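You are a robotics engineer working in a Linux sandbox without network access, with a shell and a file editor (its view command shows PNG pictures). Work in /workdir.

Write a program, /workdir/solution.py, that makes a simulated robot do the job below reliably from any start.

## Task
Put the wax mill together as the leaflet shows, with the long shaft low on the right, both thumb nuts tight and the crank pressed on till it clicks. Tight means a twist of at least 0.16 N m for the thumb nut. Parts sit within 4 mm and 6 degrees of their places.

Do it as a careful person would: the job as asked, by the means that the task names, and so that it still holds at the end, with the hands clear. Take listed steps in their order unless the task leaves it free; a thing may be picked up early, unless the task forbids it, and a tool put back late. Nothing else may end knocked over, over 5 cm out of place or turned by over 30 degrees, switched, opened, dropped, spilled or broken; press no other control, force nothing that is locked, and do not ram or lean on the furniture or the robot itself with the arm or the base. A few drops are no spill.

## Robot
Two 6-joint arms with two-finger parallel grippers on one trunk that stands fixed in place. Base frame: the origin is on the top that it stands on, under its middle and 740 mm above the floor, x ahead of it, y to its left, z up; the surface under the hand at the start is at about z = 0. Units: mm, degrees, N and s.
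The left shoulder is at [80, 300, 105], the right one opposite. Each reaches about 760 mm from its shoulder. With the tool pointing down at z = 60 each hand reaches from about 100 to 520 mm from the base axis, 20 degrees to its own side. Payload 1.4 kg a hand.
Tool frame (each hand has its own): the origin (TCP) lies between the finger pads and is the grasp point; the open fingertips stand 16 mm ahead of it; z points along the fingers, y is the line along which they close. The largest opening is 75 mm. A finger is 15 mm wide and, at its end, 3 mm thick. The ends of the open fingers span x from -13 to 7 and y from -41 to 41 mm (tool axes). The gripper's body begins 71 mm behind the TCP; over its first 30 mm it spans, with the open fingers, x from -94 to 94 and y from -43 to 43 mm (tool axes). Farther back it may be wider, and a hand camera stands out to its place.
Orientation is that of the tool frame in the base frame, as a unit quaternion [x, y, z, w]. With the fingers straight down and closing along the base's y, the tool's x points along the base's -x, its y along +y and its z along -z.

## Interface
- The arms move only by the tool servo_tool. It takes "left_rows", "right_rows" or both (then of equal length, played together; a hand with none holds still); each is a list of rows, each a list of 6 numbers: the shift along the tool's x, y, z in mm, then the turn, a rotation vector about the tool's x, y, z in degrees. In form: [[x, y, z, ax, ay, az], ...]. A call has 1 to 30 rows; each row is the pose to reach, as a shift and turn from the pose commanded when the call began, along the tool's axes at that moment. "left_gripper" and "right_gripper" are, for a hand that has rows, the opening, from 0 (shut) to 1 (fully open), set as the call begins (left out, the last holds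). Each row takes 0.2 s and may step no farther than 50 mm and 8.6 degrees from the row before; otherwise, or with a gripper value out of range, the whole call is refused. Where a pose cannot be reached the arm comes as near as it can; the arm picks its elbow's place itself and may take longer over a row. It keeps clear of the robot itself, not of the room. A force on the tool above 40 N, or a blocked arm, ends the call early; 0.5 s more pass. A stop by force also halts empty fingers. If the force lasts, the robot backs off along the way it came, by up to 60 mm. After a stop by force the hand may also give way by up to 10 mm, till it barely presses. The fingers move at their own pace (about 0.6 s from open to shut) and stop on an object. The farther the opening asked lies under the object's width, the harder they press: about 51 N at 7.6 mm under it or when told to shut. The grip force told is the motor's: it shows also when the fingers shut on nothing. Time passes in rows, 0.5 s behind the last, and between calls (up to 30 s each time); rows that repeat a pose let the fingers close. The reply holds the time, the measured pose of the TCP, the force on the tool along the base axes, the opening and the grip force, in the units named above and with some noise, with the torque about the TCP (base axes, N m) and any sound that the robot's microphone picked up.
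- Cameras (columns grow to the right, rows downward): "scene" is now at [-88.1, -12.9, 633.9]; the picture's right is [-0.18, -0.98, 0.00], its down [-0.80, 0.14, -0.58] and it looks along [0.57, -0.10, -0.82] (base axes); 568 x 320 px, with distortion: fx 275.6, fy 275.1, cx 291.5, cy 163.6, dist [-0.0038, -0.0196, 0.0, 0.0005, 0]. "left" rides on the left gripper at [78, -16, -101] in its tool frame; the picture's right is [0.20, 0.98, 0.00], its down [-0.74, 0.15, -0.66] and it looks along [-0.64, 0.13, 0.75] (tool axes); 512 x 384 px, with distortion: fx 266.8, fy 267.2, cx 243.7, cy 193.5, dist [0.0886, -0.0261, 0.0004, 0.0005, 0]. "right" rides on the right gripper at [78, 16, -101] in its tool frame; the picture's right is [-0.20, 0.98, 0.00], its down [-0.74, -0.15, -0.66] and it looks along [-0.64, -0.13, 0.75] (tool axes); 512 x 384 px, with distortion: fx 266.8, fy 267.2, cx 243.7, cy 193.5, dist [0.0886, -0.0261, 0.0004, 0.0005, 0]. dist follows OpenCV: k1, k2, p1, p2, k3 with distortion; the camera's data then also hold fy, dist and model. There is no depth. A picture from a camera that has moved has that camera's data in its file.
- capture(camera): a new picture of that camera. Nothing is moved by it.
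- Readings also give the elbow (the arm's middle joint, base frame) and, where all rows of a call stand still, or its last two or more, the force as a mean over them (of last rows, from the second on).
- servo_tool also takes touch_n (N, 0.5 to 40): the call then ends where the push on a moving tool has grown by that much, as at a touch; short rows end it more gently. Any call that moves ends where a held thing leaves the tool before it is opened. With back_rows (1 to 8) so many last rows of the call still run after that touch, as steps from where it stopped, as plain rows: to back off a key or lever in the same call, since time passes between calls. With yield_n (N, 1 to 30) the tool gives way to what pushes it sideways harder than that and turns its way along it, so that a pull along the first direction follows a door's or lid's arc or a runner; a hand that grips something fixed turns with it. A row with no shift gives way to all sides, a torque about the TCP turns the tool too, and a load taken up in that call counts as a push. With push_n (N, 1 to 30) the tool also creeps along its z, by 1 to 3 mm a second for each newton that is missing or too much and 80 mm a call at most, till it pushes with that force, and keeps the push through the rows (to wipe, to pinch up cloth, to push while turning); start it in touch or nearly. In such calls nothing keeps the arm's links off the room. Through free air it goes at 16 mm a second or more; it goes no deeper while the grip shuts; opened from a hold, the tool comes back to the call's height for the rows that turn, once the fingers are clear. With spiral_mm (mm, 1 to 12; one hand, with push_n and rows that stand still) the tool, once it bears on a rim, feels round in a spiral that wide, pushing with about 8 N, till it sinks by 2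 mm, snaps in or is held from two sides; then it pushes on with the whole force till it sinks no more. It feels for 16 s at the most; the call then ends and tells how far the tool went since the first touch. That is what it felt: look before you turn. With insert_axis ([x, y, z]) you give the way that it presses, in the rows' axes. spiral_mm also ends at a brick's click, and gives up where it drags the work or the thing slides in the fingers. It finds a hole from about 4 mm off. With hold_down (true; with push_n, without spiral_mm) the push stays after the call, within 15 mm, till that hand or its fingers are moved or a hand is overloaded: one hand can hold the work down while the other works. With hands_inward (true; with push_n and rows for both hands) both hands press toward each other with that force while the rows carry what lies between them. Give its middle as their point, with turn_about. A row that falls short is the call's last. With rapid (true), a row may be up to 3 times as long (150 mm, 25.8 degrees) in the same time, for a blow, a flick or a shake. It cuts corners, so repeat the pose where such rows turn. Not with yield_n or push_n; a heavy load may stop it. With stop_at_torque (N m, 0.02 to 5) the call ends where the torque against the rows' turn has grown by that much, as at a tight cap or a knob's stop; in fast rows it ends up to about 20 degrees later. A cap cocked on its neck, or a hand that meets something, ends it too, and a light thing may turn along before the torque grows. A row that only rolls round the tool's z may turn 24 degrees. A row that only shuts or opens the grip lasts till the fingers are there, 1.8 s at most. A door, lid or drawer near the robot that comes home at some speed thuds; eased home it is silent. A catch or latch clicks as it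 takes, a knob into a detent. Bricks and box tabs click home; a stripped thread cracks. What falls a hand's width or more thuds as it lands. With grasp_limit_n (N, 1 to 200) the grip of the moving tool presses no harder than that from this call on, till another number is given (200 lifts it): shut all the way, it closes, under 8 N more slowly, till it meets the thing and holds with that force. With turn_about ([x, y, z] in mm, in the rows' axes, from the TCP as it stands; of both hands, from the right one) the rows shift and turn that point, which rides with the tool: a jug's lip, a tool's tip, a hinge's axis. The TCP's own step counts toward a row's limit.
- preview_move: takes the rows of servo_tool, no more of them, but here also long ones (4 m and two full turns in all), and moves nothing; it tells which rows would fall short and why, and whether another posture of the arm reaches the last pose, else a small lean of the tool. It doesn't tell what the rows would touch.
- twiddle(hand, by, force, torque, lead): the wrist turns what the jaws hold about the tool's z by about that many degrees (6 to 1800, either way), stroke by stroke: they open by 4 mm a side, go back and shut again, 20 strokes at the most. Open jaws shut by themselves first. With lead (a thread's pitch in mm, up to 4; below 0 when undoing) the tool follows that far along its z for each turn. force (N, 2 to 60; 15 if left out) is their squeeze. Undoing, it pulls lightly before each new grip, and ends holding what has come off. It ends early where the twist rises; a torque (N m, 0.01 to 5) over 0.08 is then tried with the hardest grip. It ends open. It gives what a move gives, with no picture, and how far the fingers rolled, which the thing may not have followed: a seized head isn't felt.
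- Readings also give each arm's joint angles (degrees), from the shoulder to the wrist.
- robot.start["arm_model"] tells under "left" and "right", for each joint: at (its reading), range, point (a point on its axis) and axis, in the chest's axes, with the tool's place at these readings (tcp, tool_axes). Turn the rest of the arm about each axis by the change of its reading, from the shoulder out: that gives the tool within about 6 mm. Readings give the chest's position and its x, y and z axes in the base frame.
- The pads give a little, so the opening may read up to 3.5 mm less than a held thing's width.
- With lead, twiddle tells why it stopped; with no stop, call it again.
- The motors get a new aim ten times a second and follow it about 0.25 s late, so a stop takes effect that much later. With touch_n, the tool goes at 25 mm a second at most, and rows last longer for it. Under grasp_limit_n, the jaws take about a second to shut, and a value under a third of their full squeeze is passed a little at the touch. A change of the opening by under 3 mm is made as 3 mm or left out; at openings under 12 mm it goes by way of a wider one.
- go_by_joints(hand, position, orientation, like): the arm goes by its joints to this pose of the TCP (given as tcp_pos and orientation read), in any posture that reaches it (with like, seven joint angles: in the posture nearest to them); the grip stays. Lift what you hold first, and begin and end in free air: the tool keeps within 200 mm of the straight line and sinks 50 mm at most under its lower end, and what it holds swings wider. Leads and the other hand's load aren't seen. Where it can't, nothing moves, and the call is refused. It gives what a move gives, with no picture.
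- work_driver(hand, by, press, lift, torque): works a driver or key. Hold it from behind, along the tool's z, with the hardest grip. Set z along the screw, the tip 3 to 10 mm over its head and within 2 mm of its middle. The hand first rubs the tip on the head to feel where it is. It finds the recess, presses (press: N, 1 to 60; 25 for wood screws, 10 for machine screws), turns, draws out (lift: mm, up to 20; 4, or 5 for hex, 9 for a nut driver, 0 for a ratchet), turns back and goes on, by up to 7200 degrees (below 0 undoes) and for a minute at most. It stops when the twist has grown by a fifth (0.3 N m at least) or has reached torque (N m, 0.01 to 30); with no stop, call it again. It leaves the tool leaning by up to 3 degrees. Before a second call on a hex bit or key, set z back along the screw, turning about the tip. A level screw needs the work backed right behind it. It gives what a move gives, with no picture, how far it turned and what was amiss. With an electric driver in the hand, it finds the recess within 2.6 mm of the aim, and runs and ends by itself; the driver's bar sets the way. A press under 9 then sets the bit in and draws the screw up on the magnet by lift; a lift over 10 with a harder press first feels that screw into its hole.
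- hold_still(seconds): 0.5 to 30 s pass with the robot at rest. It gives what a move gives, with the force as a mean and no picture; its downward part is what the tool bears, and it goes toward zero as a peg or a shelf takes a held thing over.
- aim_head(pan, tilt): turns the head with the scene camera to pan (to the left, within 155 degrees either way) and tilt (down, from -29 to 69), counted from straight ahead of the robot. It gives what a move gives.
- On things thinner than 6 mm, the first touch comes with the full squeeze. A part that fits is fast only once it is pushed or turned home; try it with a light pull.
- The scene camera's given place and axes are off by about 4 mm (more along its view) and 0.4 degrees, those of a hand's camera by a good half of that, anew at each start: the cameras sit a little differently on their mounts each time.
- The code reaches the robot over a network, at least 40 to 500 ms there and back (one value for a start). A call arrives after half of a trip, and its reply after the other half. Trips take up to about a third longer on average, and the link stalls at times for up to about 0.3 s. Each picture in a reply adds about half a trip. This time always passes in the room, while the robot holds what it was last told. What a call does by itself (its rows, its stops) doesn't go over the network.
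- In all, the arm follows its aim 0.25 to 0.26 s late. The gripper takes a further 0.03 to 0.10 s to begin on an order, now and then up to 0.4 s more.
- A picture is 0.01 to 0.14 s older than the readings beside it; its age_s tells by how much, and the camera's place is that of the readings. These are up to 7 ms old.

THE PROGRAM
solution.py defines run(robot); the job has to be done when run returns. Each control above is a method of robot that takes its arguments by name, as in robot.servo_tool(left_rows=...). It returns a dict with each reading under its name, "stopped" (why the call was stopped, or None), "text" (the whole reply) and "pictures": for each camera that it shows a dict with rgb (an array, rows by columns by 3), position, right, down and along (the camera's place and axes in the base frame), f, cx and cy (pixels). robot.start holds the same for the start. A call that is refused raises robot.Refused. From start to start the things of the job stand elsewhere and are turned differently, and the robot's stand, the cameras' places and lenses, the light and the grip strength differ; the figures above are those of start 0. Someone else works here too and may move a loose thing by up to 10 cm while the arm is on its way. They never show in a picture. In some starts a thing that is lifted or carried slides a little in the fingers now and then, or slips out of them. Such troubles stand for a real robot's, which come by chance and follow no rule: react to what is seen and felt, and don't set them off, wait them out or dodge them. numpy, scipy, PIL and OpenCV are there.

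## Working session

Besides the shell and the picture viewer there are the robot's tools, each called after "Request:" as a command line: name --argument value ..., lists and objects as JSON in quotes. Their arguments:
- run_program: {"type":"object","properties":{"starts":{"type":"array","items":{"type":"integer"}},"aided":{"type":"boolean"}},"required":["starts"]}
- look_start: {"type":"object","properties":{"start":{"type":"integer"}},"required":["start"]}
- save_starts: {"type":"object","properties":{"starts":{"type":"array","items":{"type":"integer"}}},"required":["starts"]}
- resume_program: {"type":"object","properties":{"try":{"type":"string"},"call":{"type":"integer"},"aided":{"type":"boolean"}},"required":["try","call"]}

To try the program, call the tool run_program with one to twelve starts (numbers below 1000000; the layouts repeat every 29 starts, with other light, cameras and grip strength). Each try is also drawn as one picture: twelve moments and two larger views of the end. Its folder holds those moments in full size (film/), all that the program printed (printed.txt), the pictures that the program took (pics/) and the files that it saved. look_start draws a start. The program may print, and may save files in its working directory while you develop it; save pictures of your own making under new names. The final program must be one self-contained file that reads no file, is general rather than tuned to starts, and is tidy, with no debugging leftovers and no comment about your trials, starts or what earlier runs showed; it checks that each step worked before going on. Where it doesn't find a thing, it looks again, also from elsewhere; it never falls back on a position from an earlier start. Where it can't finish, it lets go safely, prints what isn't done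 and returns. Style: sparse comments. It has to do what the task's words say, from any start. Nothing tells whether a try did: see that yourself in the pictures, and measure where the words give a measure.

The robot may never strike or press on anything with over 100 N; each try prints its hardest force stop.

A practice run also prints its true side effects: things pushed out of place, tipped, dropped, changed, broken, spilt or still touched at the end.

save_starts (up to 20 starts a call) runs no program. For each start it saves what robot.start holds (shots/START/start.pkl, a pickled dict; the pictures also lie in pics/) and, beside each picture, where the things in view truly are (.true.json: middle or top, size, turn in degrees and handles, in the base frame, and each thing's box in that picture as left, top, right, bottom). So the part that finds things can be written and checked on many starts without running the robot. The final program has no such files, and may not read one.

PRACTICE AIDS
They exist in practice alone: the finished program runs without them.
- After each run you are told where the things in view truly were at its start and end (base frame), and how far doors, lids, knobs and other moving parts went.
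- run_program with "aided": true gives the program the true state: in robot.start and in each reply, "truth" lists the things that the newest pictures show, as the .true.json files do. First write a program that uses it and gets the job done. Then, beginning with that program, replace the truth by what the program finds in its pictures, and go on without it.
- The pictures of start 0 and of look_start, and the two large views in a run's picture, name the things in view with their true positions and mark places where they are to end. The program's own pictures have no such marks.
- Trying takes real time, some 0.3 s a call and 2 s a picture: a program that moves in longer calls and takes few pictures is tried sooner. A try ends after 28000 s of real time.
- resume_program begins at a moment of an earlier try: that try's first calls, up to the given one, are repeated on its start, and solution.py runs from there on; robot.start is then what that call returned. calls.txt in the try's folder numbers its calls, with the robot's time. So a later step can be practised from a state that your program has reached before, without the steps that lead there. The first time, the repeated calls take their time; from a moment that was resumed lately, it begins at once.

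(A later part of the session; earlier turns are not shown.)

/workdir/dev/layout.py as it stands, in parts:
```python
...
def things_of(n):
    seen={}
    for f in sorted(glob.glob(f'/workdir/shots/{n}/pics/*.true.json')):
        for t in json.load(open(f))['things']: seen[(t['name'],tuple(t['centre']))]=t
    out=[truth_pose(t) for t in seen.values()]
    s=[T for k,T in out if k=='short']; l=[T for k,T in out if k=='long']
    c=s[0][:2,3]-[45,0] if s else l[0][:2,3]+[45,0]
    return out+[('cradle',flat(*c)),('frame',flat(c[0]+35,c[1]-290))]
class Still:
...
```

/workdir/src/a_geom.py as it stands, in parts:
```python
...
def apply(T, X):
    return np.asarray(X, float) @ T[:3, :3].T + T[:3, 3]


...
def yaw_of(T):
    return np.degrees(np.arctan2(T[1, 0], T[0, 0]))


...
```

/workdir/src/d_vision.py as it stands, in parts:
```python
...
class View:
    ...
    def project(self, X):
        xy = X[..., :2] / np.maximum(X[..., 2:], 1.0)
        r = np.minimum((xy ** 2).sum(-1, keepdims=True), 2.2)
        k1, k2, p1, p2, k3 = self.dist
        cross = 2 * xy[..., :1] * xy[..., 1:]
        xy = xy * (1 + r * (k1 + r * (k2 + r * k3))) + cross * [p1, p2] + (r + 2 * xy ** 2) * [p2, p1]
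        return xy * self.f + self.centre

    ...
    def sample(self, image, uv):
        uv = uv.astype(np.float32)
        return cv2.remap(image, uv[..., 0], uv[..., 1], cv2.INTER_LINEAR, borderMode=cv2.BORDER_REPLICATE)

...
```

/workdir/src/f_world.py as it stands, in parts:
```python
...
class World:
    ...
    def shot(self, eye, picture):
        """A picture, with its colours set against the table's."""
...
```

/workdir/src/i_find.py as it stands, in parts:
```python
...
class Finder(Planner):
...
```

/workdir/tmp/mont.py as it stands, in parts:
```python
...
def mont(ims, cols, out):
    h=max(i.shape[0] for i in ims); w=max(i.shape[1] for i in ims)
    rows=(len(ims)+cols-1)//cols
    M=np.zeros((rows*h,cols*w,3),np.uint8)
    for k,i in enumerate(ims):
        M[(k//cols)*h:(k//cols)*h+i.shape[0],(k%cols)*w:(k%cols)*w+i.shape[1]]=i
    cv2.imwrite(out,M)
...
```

```bash
cd /workdir; cat src/h_plan.py src/i_find.py
```

```text
from g_motion import *


# ---------------------------------------------------------------- choosing grasps

@dataclasses.dataclass
class Grasp:
    T: np.ndarray
    width: float
    opening: float
    cost: float
    firm: bool


def grasps(width, pads, yaws, pitches, cost=0.0, rolls=(0,), gap=24, firm=True):
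    """Grasps that put the middle of the fingers' ends at the pad points; only firm ones serve for fitting."""
    return [Grasp(pose(p, tool_axes(yaw, pitch, roll)) @ pose(-8 * EZ), width, min(width + gap, 75),
                  cost + norm(np.subtract(p, np.mean(pads, 0))) / 12 + (abs(pitch - 20) + abs(roll)) / 10, firm)
            for p in pads for yaw in yaws for pitch in pitches for roll in rolls]


def row(x, ys, z):
    return [(x, y, z) for y in ys]


PITCHES, ANY_PITCH = range(0, 46, 5), range(-25, 46, 10)
GRASPS = dict(
    trough=grasps(3, row(-27.5, range(-16, 17, 4), 37), [90, -90], range(15, 46, 5))
    + grasps(58, row(0, (-32, -16, 0, 16, 32), 35), [90], ANY_PITCH, firm=False)
    + grasps(3, [(-8, 56.5, 35), (0, 56.5, 35)], [0, 180], range(20, 46, 5), 4, firm=False),
    long=grasps(44, row(0, range(-18, 19, 6), -4), [-90, 90], PITCHES),
    short=grasps(44, row(0, range(-18, 19, 6), -4), [90], PITCHES),
    block=grasps(27, [(0, 0, 24)], [0], PITCHES)
    + grasps(27, [(0, 0, 20)], [0], ANY_PITCH, 3, (-12, 0, 12), 14, False)
    + grasps(16, [(0, 0, 22)], [90], ANY_PITCH, 5, gap=26, firm=False),
    bridge=grasps(13.6, row(0, (-8, 0, 8), 20), [90], PITCHES) + grasps(59, [(0, 0, 20)], [0], PITCHES, 3),
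    board=grasps(48, row(0, range(-48, 49, 8), 12), [90], PITCHES)
    + grasps(48, row(0, range(-70, 71, 14), 13), [90], ANY_PITCH, 4, (-6, 0, 6), firm=False),
    nut=grasps(30, [(0, 0, 12.5)], [0], PITCHES)
    + grasps(30, [(0, 0, 12.5)], [0], ANY_PITCH, 3, (-10, 0, 10), 14, False)
    + grasps(30, [(0, 0, 16)], [0], ANY_PITCH, 5, (-20, 20), 14, False),
    crank=grasps(26, row(57.7, (-50, -42), 0), [90], PITCHES, rolls=(-15, 0, 15))
    + grasps(26, row(57.7, (-50, -42), 0), [90, -90], ANY_PITCH, 2, (-25, 0, 25), firm=False)
    + grasps(6, [(30, -21, 2)], [0, 180], ANY_PITCH, 3, firm=False))
HALF_TURN, ROLLED = spins(2, [0, 180]), spins(1, np.arange(0, 360, 10))
SYMMETRIES = dict(trough=HALF_TURN, long=ROLLED, short=np.r_[ROLLED, ROLLED @ HALF_TURN[1]], block=HALF_TURN,
                  bridge=HALF_TURN, board=HALF_TURN, nut=spins(2, np.arange(0, 360, 15)), crank=np.eye(4)[None])


@dataclasses.dataclass
class Approach:
    """The poses that a part passes on its way in, and the shifts by which the opened hand may leave."""
    way: np.ndarray
    exits: list
    cost: float = 0.0


@dataclasses.dataclass
class Plan:
    arm: Arm
    grasp: Grasp
    picked: np.ndarray
    approach: Approach
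    final: bool = True


STANDOFF, LIFT = pose(-50 * EZ), pose(30 * EZ)


def cheapest(costs, count):
    """The indices of the least finite costs, in order."""
    order = np.argsort(costs, None)[:count]
    return zip(*np.unravel_index(order[np.isfinite(costs.ravel()[order])], costs.shape))


class Planner(Mover):
    def way_is_free(self, arm, stops, opening, bodies, least):
        q, room = backward(arm.base, np.array([stops[0], *lines(stops, 8)]))
        points = hand_points(arm, opening)
        return room.min() > 1 and all(clearance(arm, q[k::4], points, bodies, 12).min() > least
                                      for k in range(min(4, len(q))))

    def can_pick(self, arm, thing, T, grasp):
        tool, bodies = T @ grasp.T, self.obstacles(arm, [thing])
        return (self.way_is_free(arm, [tool], grasp.opening, bodies + [(thing.shape, T)], 0.5)
                and self.way_is_free(arm, [tool @ STANDOFF, tool @ pose(-14 * EZ)], grasp.opening, bodies, 4)
                and self.way_is_free(arm, [tool, LIFT @ tool], grasp.width, bodies, 1))

    def exit_from(self, arm, thing, tool, opening, exits):
        """The first of the ways out that is free."""
        bodies = self.obstacles(arm, [thing])
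        for shifts in exits:
            stops = [tool] + [shifted(tool, v) for v in shifts] if shifts else [tool, tool @ STANDOFF]
            if self.way_is_free(arm, stops, opening, bodies, 0):
                return stops[1:]
        return None

    def can_put(self, arm, thing, approach, grasp):
        tools, bodies = approach.way @ grasp.T, self.obstacles(arm, [thing])
        return (self.way_is_free(arm, tools[-1:], grasp.width + 4, bodies, 1)
                and self.way_is_free(arm, tools, grasp.width, bodies, 1.5)
                and self.exit_from(arm, thing, tools[-1], grasp.width + 5, approach.exits) is not None)

    @staticmethod
    def table_costs(arm, tools):
        """How hard tool poses at the table are to come to and to leave; infinite out of reach."""
        q, room = backward(arm.base, np.stack([tools, tools @ STANDOFF, LIFT @ tools]))
        room = np.where(tools[..., 2, 2] < -0.55, room.min(0), -1)
        cost = 30 / np.maximum(room, 1) + np.abs(q[0, ..., 5]) / 60 + 8 * np.abs(tools[..., 2, 1])
        return np.where(room > 3, cost, np.inf)

    @staticmethod
    def mill_costs(arm, tools, approaches):
        q, room = backward(arm.base, np.array([a.way for a in approaches]) @ tools[:, None, None])
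        room = room.min(-1)
        cost = 40 / np.maximum(room, 1) + np.abs(q[..., -1, 5]) / 60 + [a.cost for a in approaches]
        return np.where(room > 3, cost, np.inf)

    def approaches(self, kind, side=1):
        """The ways into the mill for a part; side tells the left one of a pair from the right one."""
        F = self.of_kind("frame")[0].T
        out, up = [None], [[45 * EZ]]
        if kind == "trough":
            ways = [([(-135, 0, 21), (0, 0, 21), (0, 0, BASE_TOP + tilt / 2)], rot(-EY * tilt), tilt / 2)
                    for tilt in (0, 4, 8)]
            exits = [[28 * EZ, (-125, 0, 28)], [(-5, 0, 26), (-125, 0, 26)]]
        elif kind in ("long", "short"):
            ways = [([(0, 0, 203), (0, 0, 175), (0, 0, SHAFT_Z + 44 * (kind == "short"))], None, 0)]
            rise = 110 if kind == "long" else 70
            exits = [[rise * EZ], *out]
        elif kind == "block":
            ways, exits = [([(0, side * CHEEK_Y, z) for z in (188, 167, BLOCK_Z + 3)], None, 0)], up + out
        elif kind == "bridge":
            ways, exits = [([(0, 0, z) for z in (203, STUD_TOP + 3, BRIDGE_Z)], None, 0)], out + up
        elif kind == "nut":
            ways = [([(side * STUD_X, side * CHEEK_Y, z) for z in (203, STUD_TOP + 3, STUD_TOP - 5)], None, 0)]
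            exits = out + up
        elif kind == "board":
            ways = [([(PIN_X - 30, 0, 135), (PIN_X, 0, 119), (PIN_X, 0, 107)], rot(-EY * tilt), tilt / 4)
                    for tilt in (16, 19, 22)]
            exits = [[(-10, 0, 26), (-60, 0, 40)]]
        else:
            ways = [([(0, SHOULDER_Y - y, SHAFT_Z) for y in (45, 19, 0)], rot(EY * spin), abs(spin - 30) / 20)
                    for spin in range(-90, 91, 10)]
            exits = out
        return [Approach(np.array([F @ pose(p, R) @ S for p in stops]), exits, cost)
                for stops, R, cost in ways for S in SYMMETRIES[kind]]

    def resting_places(self, thing):
        """Poses on free table where a part may be laid down, with a cost for each."""
        bodies = [(t.shape, t.T) for t in self.things if t is not thing and t.hand is None] + self.fixtures
        yaws = range(0, {"nut": 1, "crank": 360, "long": 360}.get(thing.kind, 180), 30)
        places = np.array([flat(x, y, -thing.shape.low[2], yaw)
                           for x in range(130, 450, 35) for y in range(-420, 421, 35) for yaw in yaws])
        X = (skin(thing.shape, 30) @ places[:, :3, :3].swapaxes(1, 2) + places[:, None, :3, 3]).reshape(-1, 3)
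        room = np.min([shape.distance(apply(inv(T), X), 60.0) for shape, T in bodies], 0)
        room = room.reshape(len(places), -1).min(1)
        cost = 120 / np.maximum(room, 1) + norm(places[:, :2, 3] - self.place(thing)[:2, 3], axis=1) / 150
        return places[room > 25], cost[room > 25]

    def plan(self, thing, side):
        """A plan that fits the part, or else one that lays it down where it can be gripped anew."""
        options, turns = GRASPS[thing.kind], SYMMETRIES[thing.kind]
        approaches, poses = self.approaches(thing.kind, side), thing.T @ turns
        tools, own = np.array([g.T for g in options]), np.array([g.cost for g in options])
        pick = np.array([self.table_costs(arm, poses @ tools[:, None]) for arm in self.arms])
        put = np.array([self.mill_costs(arm, tools[:sum(g.firm for g in options)], approaches) for arm in self.arms])
        put = np.pad(put, ((0, 0), (0, len(options) - put.shape[1]), (0, 0)), constant_values=np.inf)

        @functools.cache
        def picked(a, g):
            return next((poses[k] for k, in cheapest(pick[a, g], 5)
                         if self.can_pick(self.arms[a], thing, poses[k], options[g])), None)

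        @functools.cache
        def approach(a, g):
            return next((approaches[k] for k, in cheapest(put[a, g], 5)
                         if self.can_put(self.arms[a], thing, approaches[k], options[g])), None)

        for a, g in cheapest(own + pick.min(2) + put.min(2), 250):
            if approach(a, g) and picked(a, g) is not None:
                return Plan(self.arms[a], options[g], picked(a, g), approach(a, g))

        places, spot = self.resting_places(thing)
        places = places[:, None] @ turns[::max(1, len(turns) // 12)]
        legs = []
        for costs, works in ((pick, picked), (put, approach)):
            found = [(a, g) for a in (0, 1) for g in itertools.islice(
                (g for g, in cheapest(own + costs[a].min(1), 250) if works(a, g) is not None), 4)]
            legs.append((found, np.array([self.table_costs(self.arms[a], places @ tools[g]) + own[g] + costs[a, g].min()
                                          for a, g in found])))
        (firsts, down), (seconds, up) = legs
        if firsts and seconds:
            for i, j, p in cheapest(down.min(2)[:, None] + 1.5 * up.min(2) + spot, 300):
                (a, g), (b, h) = firsts[i], seconds[j]
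                P = places[p, down[i, p].argmin()]
                hop = Approach(np.array([LIFT @ P, pose(4 * EZ) @ P, P]), [None])
                if (self.can_put(self.arms[a], thing, hop, options[g])
                        and self.can_pick(self.arms[b], thing, places[p, up[j, p].argmin()], options[h])):
                    return Plan(self.arms[a], options[g], picked(a, g), hop, False)
        raise Trouble(f"no grasp was found for the {thing.kind}")
from h_plan import *


# ---------------------------------------------------------------- finding things

# For each kind: its colours, the first of them telling most, and the turns on the table worth trying.
LOOKS = dict(frame=(("green",), range(-30, 31, 15)), rack=(("steel", "wood"), range(-30, 31, 15)),
             leaflet=(("paper",), range(-18, 19, 6)), trough=(("copper",), range(0, 180, 15)),
             bridge=(("red",), range(0, 180, 15)), board=(("brown",), range(0, 180, 12)),
             block=(("brass",), range(0, 180, 15)), crank=(("iron", "wood"), range(0, 360, 15)),
             nut=(("iron",), [0]), long=(("steel",), range(0, 360, 15)), short=(("steel",), range(0, 180, 15)))
TABLE_LOW, TABLE_HIGH = np.array([[-160, -680], [740, 580]])


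class Finder(Planner):
    def sightings(self, view, kind, but=None):
        """Poses on the table whose silhouettes cover patches of a kind's colour, with how well they do."""
        shape, (colours, yaws) = SHAPES[kind], LOOKS[kind]
        if not hasattr(view, "table"):
            X = self.on_table(view, np.stack(np.meshgrid(*(np.arange(2, n, 4) for n in view.size)), -1).reshape(-1, 2))
            table = np.uint8(((X[:, :2] > TABLE_LOW) & (X[:, :2] < TABLE_HIGH)).all(1)).reshape(view.size[1] // 4, -1)
            view.table = cv2.resize(table, view.size, interpolation=cv2.INTER_NEAREST)
        clear = (view.table > 0) & (cv2.dilate(view.mask(self.in_view(view, but)), np.ones((5, 5))) == 0)
        likes = [np.float32(likeness(view.tint, colour) * clear) for colour in colours]
        C = inv(view.eye.camera(view.pose, view.eye.errors))
        middle, rest = (shape.low + shape.high) / 2, -shape.low[2]
        level = min(middle[2] + rest, 50)
        patches = cv2.morphologyEx(np.uint8(likes[0] > 0.5), cv2.MORPH_OPEN, np.ones((2, 2)))
        joined = cv2.dilate(patches, np.ones((21, 21) if kind in ("rack", "leaflet") else (3, 3)))
        _, labels, stats, centres = cv2.connectedComponentsWithStats(joined)
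        found = []
        for k in np.argsort(-stats[1:, 4])[:12] + 1:
            patch, at = (labels == k) & (patches > 0), self.on_table(view, [centres[k]], level)[0]
            area = np.count_nonzero(view.mask([(shape, C @ flat(*(at - middle)[:2], rest))], colours[:1]))
            if not 0.15 * area < patch.sum() < 3 * area:
                continue
            tried = []
            for yaw in yaws:
                T = flat(*(at - rot(EZ * yaw) @ middle)[:2], rest, yaw)
                for slide in (0.5, 0.1):
                    M = view.mask([(shape, C @ T)], colours)
                    x, y, w, h = cv2.boundingRect(M)
                    if not w:
                        break
                    r = int(slide * max(w, h)) + 2
                    score = sum(cv2.matchTemplate(cut(2 * like - clear, x - r, y - r, w + 2 * r, h + 2 * r),
                                                  np.float32(M[y:y + h, x:x + w] == j + 1), cv2.TM_CCORR)
                                for j, like in enumerate(likes))
                    uv = view.project(apply(C, [*apply(T, middle)[:2], level]))
                    ends = self.on_table(view, [uv, uv + cv2.minMaxLoc(score)[3] - r], level)
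                    T = shifted(T, ends[1] - ends[0])
                M = view.mask([(shape, C @ T)], colours)
                hit = sum(like[M == j + 1].sum() for j, like in enumerate(likes))
                whole = np.count_nonzero(M) - 0.7 * np.count_nonzero(M[~clear]) + np.count_nonzero(patch & (M == 0))
                tried.append((hit / max(whole, 1), T))
            found.append(sorted(tried, key=lambda t: -t[0]))
        return sorted(found, key=lambda tried: -tried[0][0])

    def spot(self, view, kind, but=None, least=0.4):
        """Where a picture shows things of a kind that are not yet known, with a score for each."""
        found, others = [], self.in_view(view, but)
        for tried in self.sightings(view, kind, but)[:4]:
            best = (0, None)
            for cover, T in tried[:12 if kind == "block" and view.eye is not self.head else 3]:
                if cover > max(least, 0.8 * tried[0][0]):
                    self.trial.kind, self.trial.shape, self.trial.T = kind, SHAPES[kind], T
                    self.assume(self.trial, spread([3, 3, 0.1, 0.1, 0.1, 6]))
                    m = self.match(view, self.trial, others)
                    T = T @ twist(m["d"])
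                    best = max(best, (cover * m["share"], flat(*T[:2, 3], -SHAPES[kind].low[2], yaw_of(T))),
                               key=lambda b: b[0])
            if best[0] > 0:
                found.append((*best, tried[0][0]))
        return sorted(found, key=lambda f: -f[0])

    def __init__(self, robot):
        super().__init__(robot)
        self.trial = Thing("nut", np.eye(4))


def cut(image, x, y, w, h):
    return cv2.warpAffine(image, np.float32([[1, 0, -x], [0, 1, -y]]), (w, h), flags=cv2.INTER_NEAREST)
```

```bash
cd /workdir; for f in dev/viz.py dev/layout.py dev/fake.py dev/bot.py tmp/t.py tmp/t3.py tmp/m.py py; do echo "#### $f"; cat $f; done; ls shots/0 shots/0/pics
```

```text
#### dev/viz.py
import sys; sys.path[:0]=['/workdir/src','/workdir/dev','/workdir/tmp']
from f_world import *
from mont import mont
import pickle,json,time
np.set_printoptions(linewidth=200,suppress=True,precision=2)
def overlay(v,items,sc=2,label='',gamma=.7):
    im=(255*(v.rgb[:,:,::-1]/255)**gamma).astype(np.uint8); im=cv2.resize(im,None,fx=sc,fy=sc,interpolation=cv2.INTER_CUBIC)
    for (shape,T,oth),col in zip(items,[(255,0,255),(255,255,0),(0,255,255),(255,0,0)]*9):
        e=v.outline(shape,T,oth,3)
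        if e is None: continue
        for u in e['uv']:
            x,y=np.round((u+.5)*sc-.5).astype(int); im[y,x]=col
            if sc>1.5: im[y:y+2,x:x+1]=col
    if v.size[0]==512: im=im[::-1,::-1].copy()
    cv2.putText(im,label,(3,14),0,0.5,(0,255,255),1)
    return im
def truth_pose(t):
    n=t['name']; x,y,_=t['centre']; yaw=t['yaw']
    k={'copper trough':'trough','long shaft roller':'long','short shaft roller':'short','bearing block':'block','bridge plate':'bridge','feed board':'board','thumb nut':'nut','mill crank':'crank','leaflet':'leaflet'}[n]
    if k=='crank': return k,flat(x,y,13,yaw)@pose((-29,37,0))
    if k=='leaflet': return k,flat(x,y,0,yaw+90)
    if k in('long','short'): return k,flat(x,y,t['centre'][2],wrap(yaw-90,180))@pose((0,14.25*(k=='long'),0))
    return k,flat(x,y,0,yaw-90)
#### dev/layout.py
from viz import *
import glob
def things_of(n):
    seen={}
    for f in sorted(glob.glob(f'/workdir/shots/{n}/pics/*.true.json')):
        for t in json.load(open(f))['things']: seen[(t['name'],tuple(t['centre']))]=t
    out=[truth_pose(t) for t in seen.values()]
    s=[T for k,T in out if k=='short']; l=[T for k,T in out if k=='long']
    c=s[0][:2,3]-[45,0] if s else l[0][:2,3]+[45,0]
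    return out+[('cradle',flat(*c)),('frame',flat(c[0]+35,c[1]-290))]
class Still:
    class Refused(Exception): pass
    def __init__(s,n): s.start=pickle.load(open(f'/workdir/shots/{n}/start.pkl','rb'))
#### dev/fake.py
import sys,pickle; sys.path.insert(0,'/workdir/dev')
from kin import *
class Fake:
    class Refused(Exception): pass
    def __init__(s,n):
        s.start=pickle.load(open(f'/workdir/shots/{n}/start.pkl','rb')); s.st=dict(s.start)
        s.arm={h:Arm(s.start,h) for h in('left','right')}
        s.T={h:pose(Rot.from_quat(s.st[h+'_orientation']).as_matrix(),s.st[h+'_tcp_pos']) for h in s.arm}
    def servo_tool(s,**k):
        s.st=dict(s.st)
        for h in s.arm:
            if h+'_rows' in k:
                r=np.array(k[h+'_rows'][-1]); s.T[h]=s.T[h]@pose(rotv(np.radians(r[3:])),r[:3])
                q,m=s.arm[h].ik(s.T[h]); s.st[h+'_joint angles']=list(np.insert(q,2,0).round(1)); s.st[h+'_tcp_pos']=s.T[h][:3,3]; s.st[h+'_orientation']=Rot.from_matrix(s.T[h][:3,:3]).as_quat()
        return s.st
    def capture(s,camera): return s.st
    def __getattr__(s,n): return lambda **k:s.st
if __name__=='__main__':
    import os; sys.path.insert(0,'/workdir'); os.chdir('/workdir/tmp'); import solution; solution.run(Fake(int(sys.argv[1])))
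#### dev/bot.py
from kin import *
import pickle
class Bot:
    def __init__(s,robot):
        s.r=robot; s.last=robot.start; s.log=[]
        s.arm={h:Arm(robot.start,h) for h in('left','right')}
        s.cmd={h:s.pose(h) for h in s.arm}
    def pose(s,h):
        return pose(Rot.from_quat(s.last[h+'_orientation']).as_matrix(),s.last[h+'_tcp_pos'])
    def q(s,h): return np.array(s.last[h+'_joint angles'])[[0,1,3,4,5,6]]
    def play(s,h,Ts,verbose=False,**kw):
        for i in range(0,len(Ts),30):
            C=np.linalg.inv(s.cmd[h]); rows=[]
            for T in Ts[i:i+30]:
                D=C@T; rows.append([float(x) for x in np.r_[D[:3,3],np.degrees(logr(D[:3,:3]))]])
            s.last=s.r.servo_tool(**{h+'_rows':rows},**kw)
            s.cmd[h]=Ts[i:i+30][-1]
            E=np.linalg.inv(s.cmd[h])@s.pose(h)
            if verbose: print(h,'cmd',np.round(s.cmd[h][:3,3],1),'err',np.round(s.pose(h)[:3,3]-s.cmd[h][:3,3],1),np.round(np.degrees(logr(E[:3,:3])),1),s.last['stopped'],s.q(h),s.last[h+'_force'],s.last[h+'_opening'])
            if s.last['stopped'] or 'out of reach' in s.last['text']:
                print(s.last['text']); s.cmd[h]=s.pose(h); return False
        return True
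    def line(s,h,T,step=30,astep=7,hold=0,**kw):
        A=s.cmd[h]; v=logr(T[:3,:3]@A[:3,:3].T); d=T[:3,3]-A[:3,3]
        n=int(max(1,np.ceil(np.linalg.norm(d)/step),np.ceil(np.degrees(np.linalg.norm(v))/astep)))
        Ts=[pose(rotv(v*k/n)@A[:3,:3],A[:3,3]+d*k/n) for k in range(1,n+1)]
        return s.play(h,Ts+[T]*hold,**kw)
    def joint(s,h,T,hold=1,**kw):
        a=s.arm[h]; q0,_=a.ik(s.cmd[h],s.q(h)); q1,m=a.ik(T)
        if m<1: print('unreachable',np.round(T[:3,3]),m,q1); return False
        n=2
        while True:
            Ts=[a.fk(q0+(q1-q0)*k/n) for k in range(n+1)]
            if all(np.linalg.norm(A[:3,3]-B[:3,3])<40 and np.linalg.norm(logr(A[:3,:3].T@B[:3,:3]))<0.135 for A,B in zip(Ts,Ts[1:])): break
            n+=1
        return s.play(h,Ts[1:]+[Ts[-1]]*hold,**kw)
    def snap(s,c):
        p=s.r.capture(camera=c)['pictures'][c]
        s.log.append(dict(cam=c,pic=p,last={k:v for k,v in s.last.items() if k!='pictures'}))
        return p
    def save(s): pickle.dump(s.log,open('log.pkl','wb'))
CAMP={'left':np.array([78,-16,-101.]),'right':np.array([78,16,-101.])}
def view(h,target,dist,yaw,pitch,roll=0,off=24):
    """tool pose whose camera sees target at `off` degrees from the tool's z, `dist` away"""
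    R=ori(yaw,pitch,roll); a=np.radians(off)
    d=np.array([-np.sin(a),-np.sign(CAMP[h][1])*0.1,np.cos(a)]); d/=np.linalg.norm(d)
    return pose(R,np.array(target)-R@(CAMP[h]+d*dist))
#### tmp/t.py
from layout import *
from h_plan import *
order=[('trough',1),('long',1),('short',1),('block',1),('block',-1),('bridge',1),('nut',1),('nut',-1),('board',1),('crank',1)]
for n in eval(sys.argv[1]):
    W=Planner(Still(n))
    for k,T in things_of(n): W.lay(Thing(k,T),T,1,1)
    for a in W.arms: a.read=forward(a.base,np.array([a.side*70,-20,95,60,0,0.]))[0]
    F=W.of_kind('frame')[0].T; print('start',n,F[:2,3])
    for k,side in order:
        c=[t for t in W.of_kind(k) if not t.fitted]
        if not c:
            t=Thing(k,None); W.lay(t,W.approaches(k,side)[0].way[-1],1,1); t.fitted=True; continue
        t=max(c,key=lambda t:side*t.T[1,3]); s='  %-6s %4d %4d %4d: '%(k,*t.T[:2,3],yaw_of(t.T)); t0=time.time()
        for rep in range(3):
            try: p=W.plan(t,side)
            except Trouble as e: s+=' FAIL'; t.T=W.approaches(k,side)[0].way[-1]; break
            g=p.grasp.T; tool=p.approach.way@g; pad=apply(g,8*EZ)
            s+=' %s w%d pad(%d,%d) pitch%d room %d/%d put%s'%(p.arm.hand[0],p.grasp.width,*np.round(pad[:2]),round(np.degrees(np.arcsin(-g[2,0]))),backward(p.arm.base,p.picked@g)[1],backward(p.arm.base,tool)[1].min(),tool[-1][:3,2].round(1))
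            t.T=p.approach.way[-1]
            if p.final: break
            s+=' via %d,%d |'%tuple(t.T[:2,3])
        t.fitted=True; print(s,'%.1fs'%(time.time()-t0))
#### tmp/t3.py
from layout import *
from i_find import *
PER=dict(nut=1e-3,block=90,crank=360,frame=360,rack=360,leaflet=360)
ims=[]
for n in eval(sys.argv[1]):
    R=Still(n); W=Finder(R); truth=things_of(n); truth+=[('rack',T) for k,T in truth if k=='cradle']
    v=W.shot(W.head,R.start['pictures']['scene']); s='%2d'%n; t0=time.time()
    for kind,cnt in [('frame',1),('rack',1),('leaflet',1),('trough',1),('bridge',1),('board',1),('block',2),('crank',1),('nut',2)]:
        f=W.spot(v,kind,least=.25); s+=' | '+kind[:3]+'(%d)'%sum(k==kind for k,T in truth)
        for j,(sc,T,cov) in enumerate(f):
            e=min([(norm(T[:2,3]-U[:2,3]),wrap(yaw_of(T)-yaw_of(U),PER.get(kind,180))) for k,U in truth if k==kind]+[(999,0)])
            s+=' %d/%d'%(100*sc,100*cov)+(':%d,%d'%(e[0],e[1]) if e[0]<25 else ':X')
            if j<cnt and sc>.15: W.lay(Thing(kind,T),T,3,3)
    print(s,'%.1fs'%(time.time()-t0))
    ims.append(overlay(v,[(t.shape,W.seen_from(v,t,W.head.errors),W.in_view(v,t)) for t in W.things],1.6,str(n),1))
mont(ims,2,'tmp/a.png')
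#### tmp/m.py
import sys; sys.path.insert(0,'/workdir/tmp')
from mont import *
import pickle
# m.py run cols scale idx...
run=sys.argv[1]; cols=int(sys.argv[2]); sc=float(sys.argv[3])
L=pickle.load(open(run+'/log.pkl','rb'))
idx=eval(sys.argv[4]) if len(sys.argv)>4 else range(len(L))
ims=[]
for i in idx:
    im=L[i]['pic']['rgb'][:,:,::-1]
    if L[i]['cam']!='scene': im=im[::-1,::-1]
    im=(255*(im/255.)**0.75).astype(np.uint8)
    im=cv2.resize(im,None,fx=sc,fy=sc,interpolation=cv2.INTER_CUBIC if sc>1 else cv2.INTER_AREA)
    cv2.putText(im,str(i),(3,16),0,0.6,(0,255,255),1); ims.append(im)
mont(ims,cols,'/workdir/tmp/a.png')
#### py
#!/bin/bash
export OMP_NUM_THREADS=1 OPENBLAS_NUM_THREADS=1 PYTHONPATH=/workdir/dev:/workdir/src:/workdir/tmp:$PYTHONPATH
exec python3 "$@"
shots/0:
pics
start.pkl

shots/0/pics:
000_left.json
000_left.png
000_left.true.json
000_right.json
000_right.png
000_right.true.json
000_scene.json
000_scene.png
000_scene.true.json
```

View /workdir/start0/pics/000_scene.png

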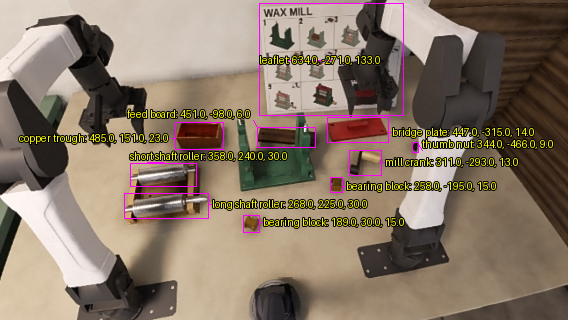

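```bash
cd /workdir; cat tmp/mont.py tmp/t4.py; cat runs/008_start2/calls.txt | head -12; ls runs/008_start2; ./py tmp/t3.py "range(0,8)"; cat > tmp/t5.py <<'E'
from layout import *
for n in range(20):
    print(n,[(T[:2,3],round(yaw_of(T))) for k,T in things_of(n) if k=='leaflet'])
E
./py tmp/t5.py
```

```text
import sys, numpy as np, cv2
def mont(ims, cols, out):
    h=max(i.shape[0] for i in ims); w=max(i.shape[1] for i in ims)
    rows=(len(ims)+cols-1)//cols
    M=np.zeros((rows*h,cols*w,3),np.uint8)
    for k,i in enumerate(ims):
        M[(k//cols)*h:(k//cols)*h+i.shape[0],(k%cols)*w:(k%cols)*w+i.shape[1]]=i
    cv2.imwrite(out,M)
if __name__=='__main__':
    out=sys.argv[1]; cols=int(sys.argv[2]); sc=float(sys.argv[3])
    ims=[]
    for f in sys.argv[4:]:
        i=cv2.imread(f)
        i=cv2.resize(i,None,fx=sc,fy=sc,interpolation=cv2.INTER_CUBIC if sc>1 else cv2.INTER_AREA)
        cv2.putText(i,'/'.join(f.split('/')[-3::2]),(3,14),0,0.45,(0,255,255),1)
        ims.append(i)
    mont(ims,cols,out)
from layout import *
from i_find import *
ims=[]
PAL=dict(green=(0,255,0),copper=(0,120,255),brass=(0,255,255),red=(0,0,255),brown=(128,0,128),iron=(255,0,0),paper=(255,255,255),wood=(100,200,200))
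for n in eval(sys.argv[1]):
    R=Still(n); W=Finder(R); v=W.shot(W.head,R.start['pictures']['scene']); print(W.white)
    im=v.rgb[:,:,::-1].astype(np.uint8).copy(); M=v.mask(W.in_view(v)); im[M>0,0]=200
    c=np.zeros_like(im)
    for k,col in PAL.items(): c[likeness(v.tint,k)>.5]=col
    ims+=[cv2.resize(i,None,fx=1.6,fy=1.6,interpolation=0) for i in(im,c)]
mont(ims,2,'tmp/a.png')
1 2.0 s servo_tool
2 3.0 s servo_tool
3 3.9 s servo_tool
4 5.0 s servo_tool
5 6.2 s servo_tool
6 7.3 s servo_tool
7 8.4 s servo_tool
8 9.5 s servo_tool
9 10.4 s servo_tool
10 11.3 s servo_tool
11 12.4 s servo_tool
12 13.5 s servo_tool
calls.txt
film
film.png
log.pkl
pics
printed.txt
solution.py
 0 | fra(1) 65/88:5,0 | rac(1) 47/60:6,0 16/39:X 11/35:X 0/26:X | lea(1) | tro(1) 59/80:6,0 | bri(1) 67/82:3,0 | boa(1) 58/72:4,0 | blo(2) 42/59:3,0 39/57:5,2 | cra(1) 30/60:3,1 17/68:X 11/38:X 2/36:X | nut(1) 18/51:X 16/63:X 13/35:X 7/41:X 2.7s
 1 | fra(1) 67/85:0,0 | rac(1) 43/56:3,0 22/41:X | lea(1) 7/41:X | tro(1) 58/75:2,0 | bri(1) 67/82:2,0 | boa(1) 73/86:0,0 19/46:X | blo(2) 49/64:2,-3 | cra(1) 33/62:2,0 14/44:X 11/34:X 7/33:X | nut(1) 25/50:1,0 15/45:X 13/39:X 11/44:X 2.5s
 2 | fra(1) 60/83:3,0 | rac(1) 38/57:4,0 12/25:X 0/26:X | lea(1) 26/40:3,0 11/43:X 8/45:X | tro(1) | bri(1) 60/79:1,0 | boa(1) 68/78:3,0 | blo(1) 24/49:3,9 | cra(1) 36/58:1,1 17/35:X 11/34:X 10/50:X | nut(1) 42/58:2,0 9/43:X 3/28:X 2/34:X 2.9s
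 3 | fra(1) 64/89:5,0 | rac(1) 41/55:5,0 16/44:X | lea(1) 7/43:X | tro(1) 62/78:12,0 | bri(1) 75/89:5,0 | boa(1) 73/85:8,0 | blo(2) 44/58:4,-5 | cra(1) 45/66:5,2 21/55:X 20/50:X 12/51:X | nut(1) 19/55:X 13/55:X 10/51:X 2.2s
 4 | fra(1) 66/85:5,0 | rac(1) 34/45:4,0 | lea(1) | tro(1) 59/79:9,-1 | bri(1) | boa(1) 56/73:9,0 38/74:X | blo(2) 38/56:7,0 17/51:8,30 | cra(1) 40/69:7,0 27/35:X 10/36:X 9/32:X | nut(1) 55/64:5,0 6/34:X 1/39:X 1/34:X 1.8s
 5 | fra(1) 58/86:1,0 | rac(1) 44/59:2,0 11/29:X | lea(1) 20/34:3,0 7/44:X | tro(1) 58/73:3,3 | bri(1) 55/85:0,0 | boa(1) 57/74:1,0 | blo(2) 39/66:1,4 36/61:0,9 | cra(1) 34/71:2,3 26/52:X 13/35:X 3/28:X | nut(2) 39/64:1,0 24/37:2,0 23/52:X 0/34:X 3.3s
 6 | fra(1) 67/90:3,0 | rac(1) 25/34:3,0 21/38:X 15/40:X 13/27:X | lea(1) | tro(1) 60/80:8,0 | bri(1) | boa(1) 75/83:3,0 | blo(2) 39/54:2,7 | cra(1) 41/62:2,1 13/50:X 8/25:X 6/35:X | nut(1) 34/63:1,0 20/33:X 9/30:X 9/50:X 2.1s
 7 | fra(1) 58/84:2,0 | rac(1) 48/59:6,0 17/38:X 14/38:X | lea(1) 30/49:X 8/46:X | tro(1) 63/78:5,0 | bri(1) 67/81:4,0 | boa(1) 49/67:6,0 | blo(2) 43/60:8,-13 34/45:1,1 | cra(1) 45/69:3,1 13/34:X 11/42:X 7/33:X | nut(1) 22/46:5,0 15/44:X 15/48:X 10/50:X 3.2s
0 [(array([ 634., -271.]), -5)]
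1 [(array([ 644., -262.]), -1)]
2 [(array([ 631., -143.]), 1)]
3 [(array([ 624., -404.]), -7)]
4 [(array([ 593., -388.]), -4)]
5 [(array([ 652., -191.]), 1)]
6 [(array([ 602., -392.]), 0)]
7 [(array([ 658., -254.]), 1)]
8 [(array([ 662., -235.]), 2)]
9 [(array([ 666., -338.]), -2)]
10 [(array([ 578., -272.]), 0)]
11 [(array([ 595., -143.]), -4)]
12 [(array([ 579., -185.]), -2)]
13 [(array([ 667., -353.]), -1)]
14 [(array([ 625., -141.]), 0)]
15 [(array([ 647., -246.]), 1)]
16 [(array([ 617., -409.]), 1)]
17 [(array([ 603., -329.]), 5)]
18 [(array([ 624., -239.]), -8)]
19 [(array([ 662., -299.]), 0)]
```

View /workdir/tmp/a.png

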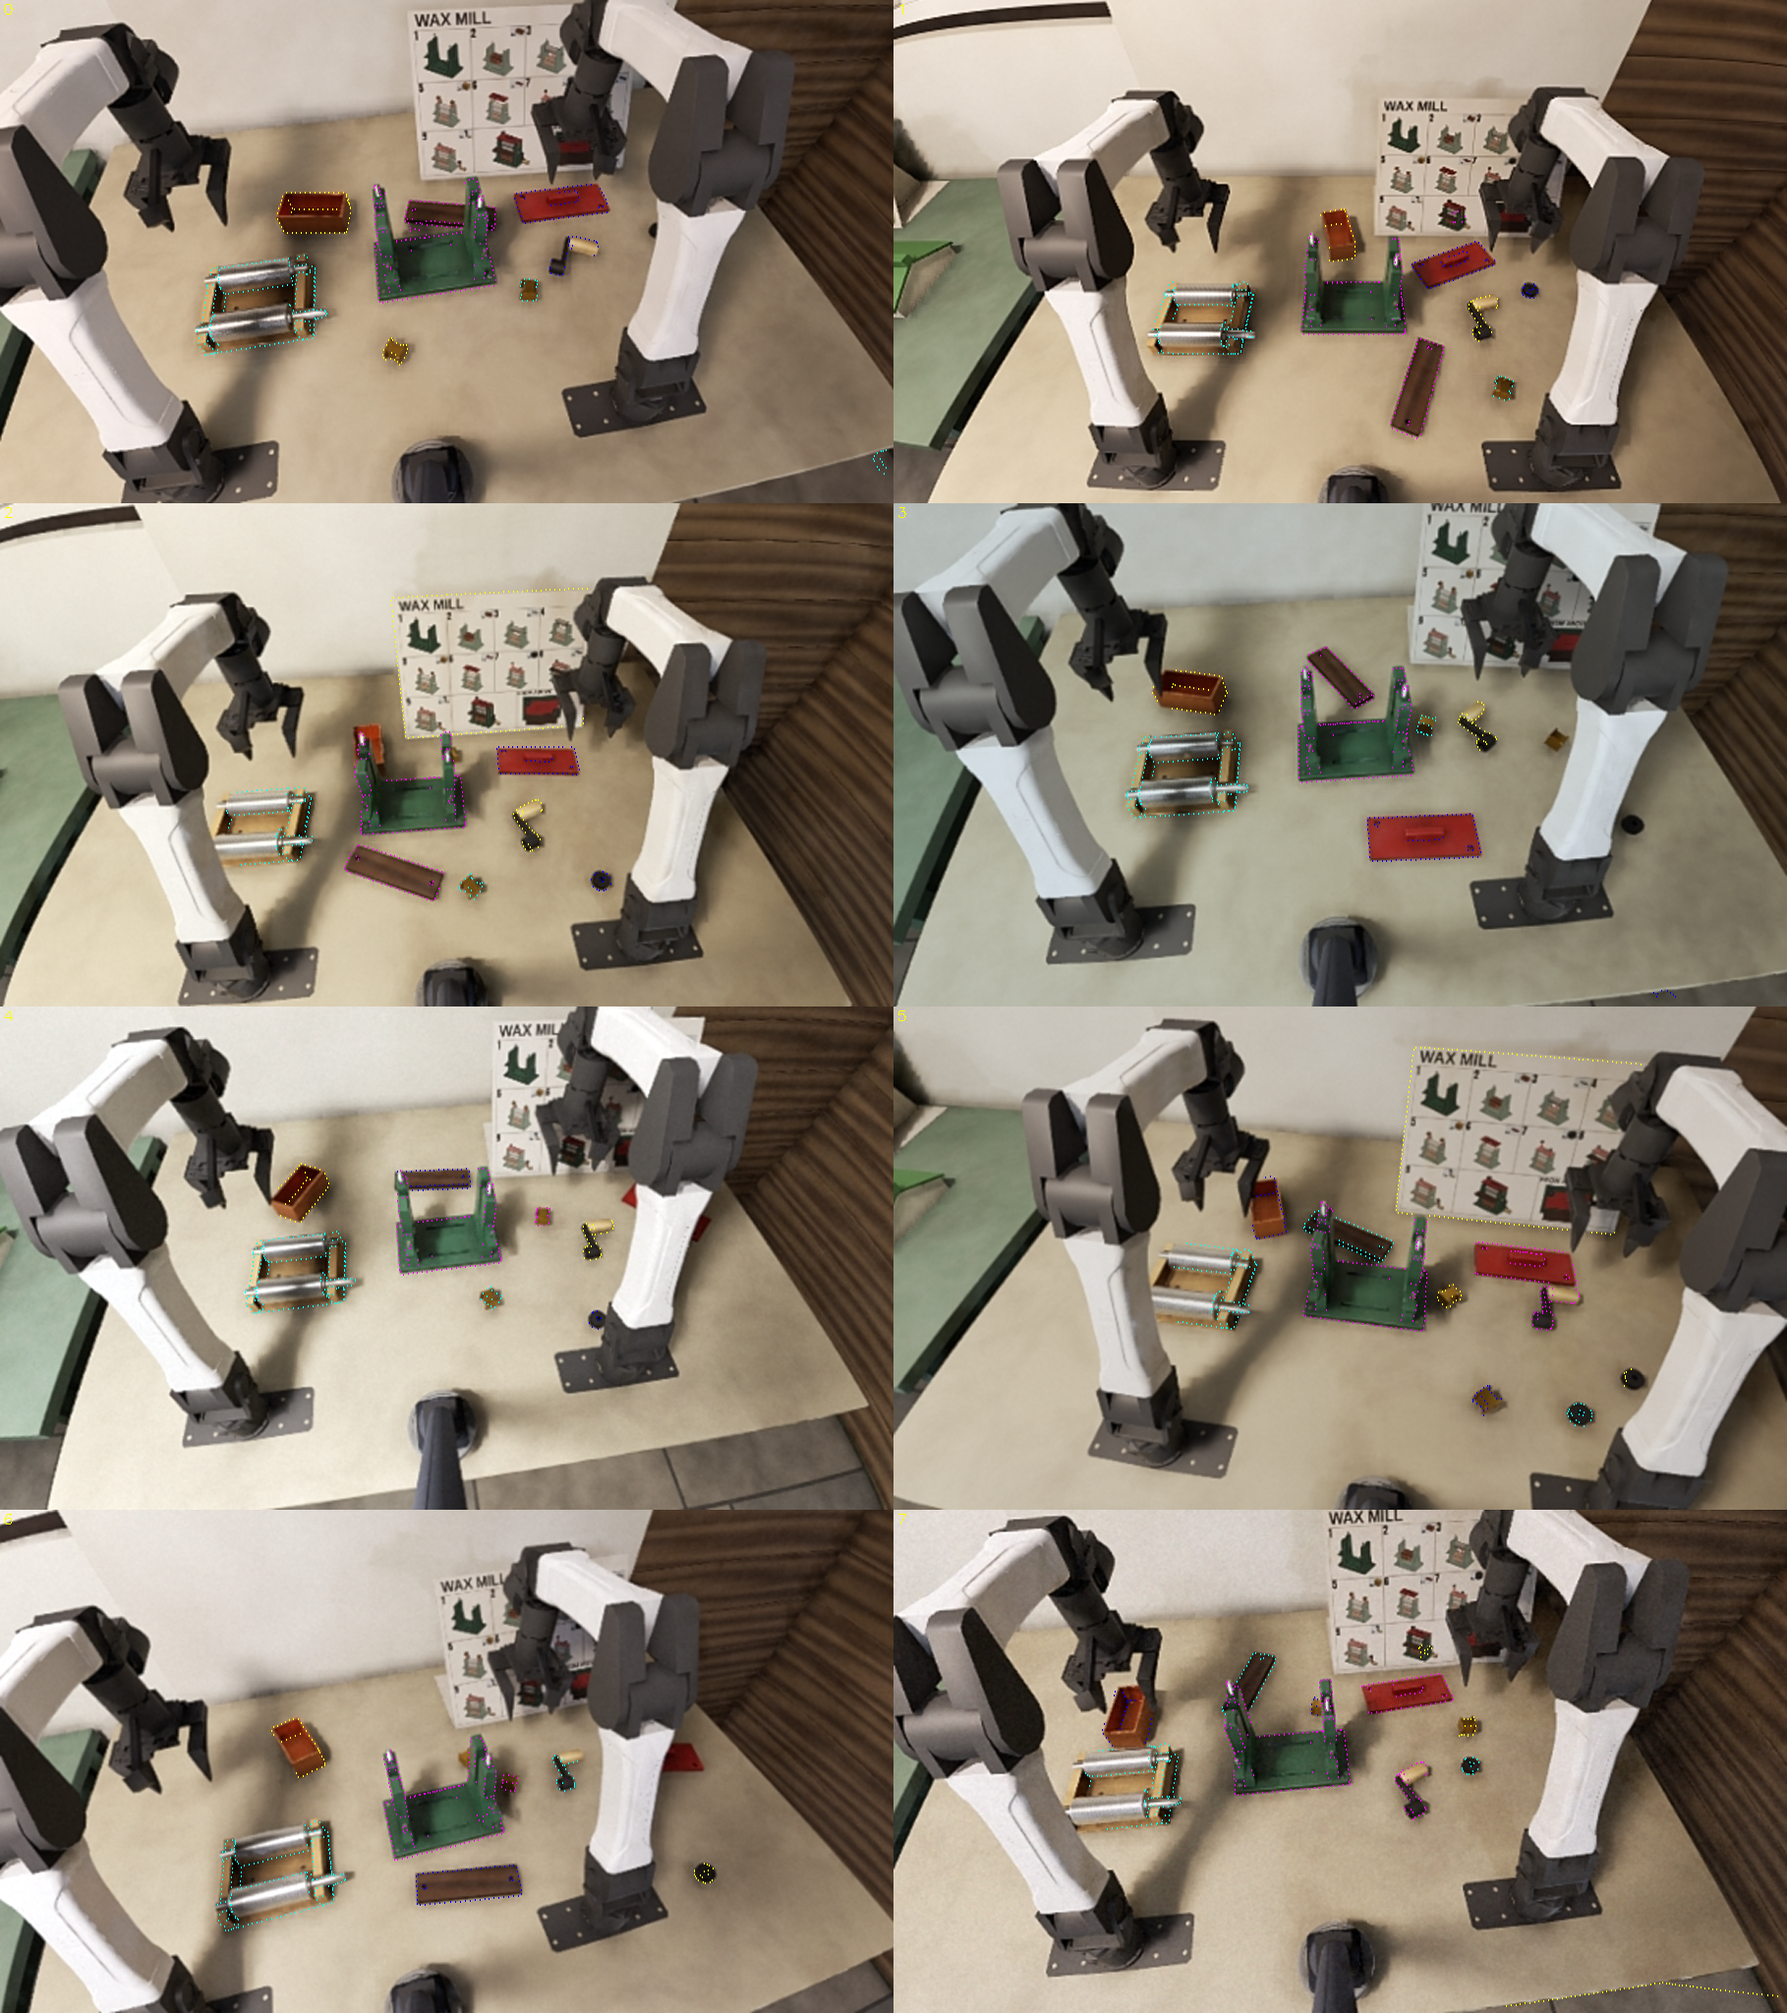

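```bash
cd /workdir; cat > tmp/t5.py <<'E'
from layout import *
from i_find import *
ims=[]
for n in (2,5,11,12,14,18):
    R=Still(n); W=Finder(R); v=W.shot(W.head,R.start['pictures']['scene'])
    T=[T for k,T in things_of(n) if k=='leaflet'][0]
    y,z=np.meshgrid(np.arange(250,-250,-1.),np.arange(300,-30,-1.))
    X=np.stack([-96+z*138/265,y,z],-1)
    uv=v.project(apply(inv(v.pose)@T,X))
    im=v.sample(v.rgb,uv)[:,:,::-1].astype(np.uint8).copy()
    for yy in range(-200,201,50): cv2.putText(im,str(yy),(250-yy-10,325),0,.35,(0,0,255)); im[::6,250-yy]=(0,0,255)
    for zz in range(0,300,50): cv2.putText(im,str(zz),(0,300-zz),0,.35,(0,0,255)); im[300-zz,::6]=(0,0,255)
    ims.append(im)
mont(ims,3,'tmp/a.png')
E
./py tmp/t5.py
```

```text
(no output)
```

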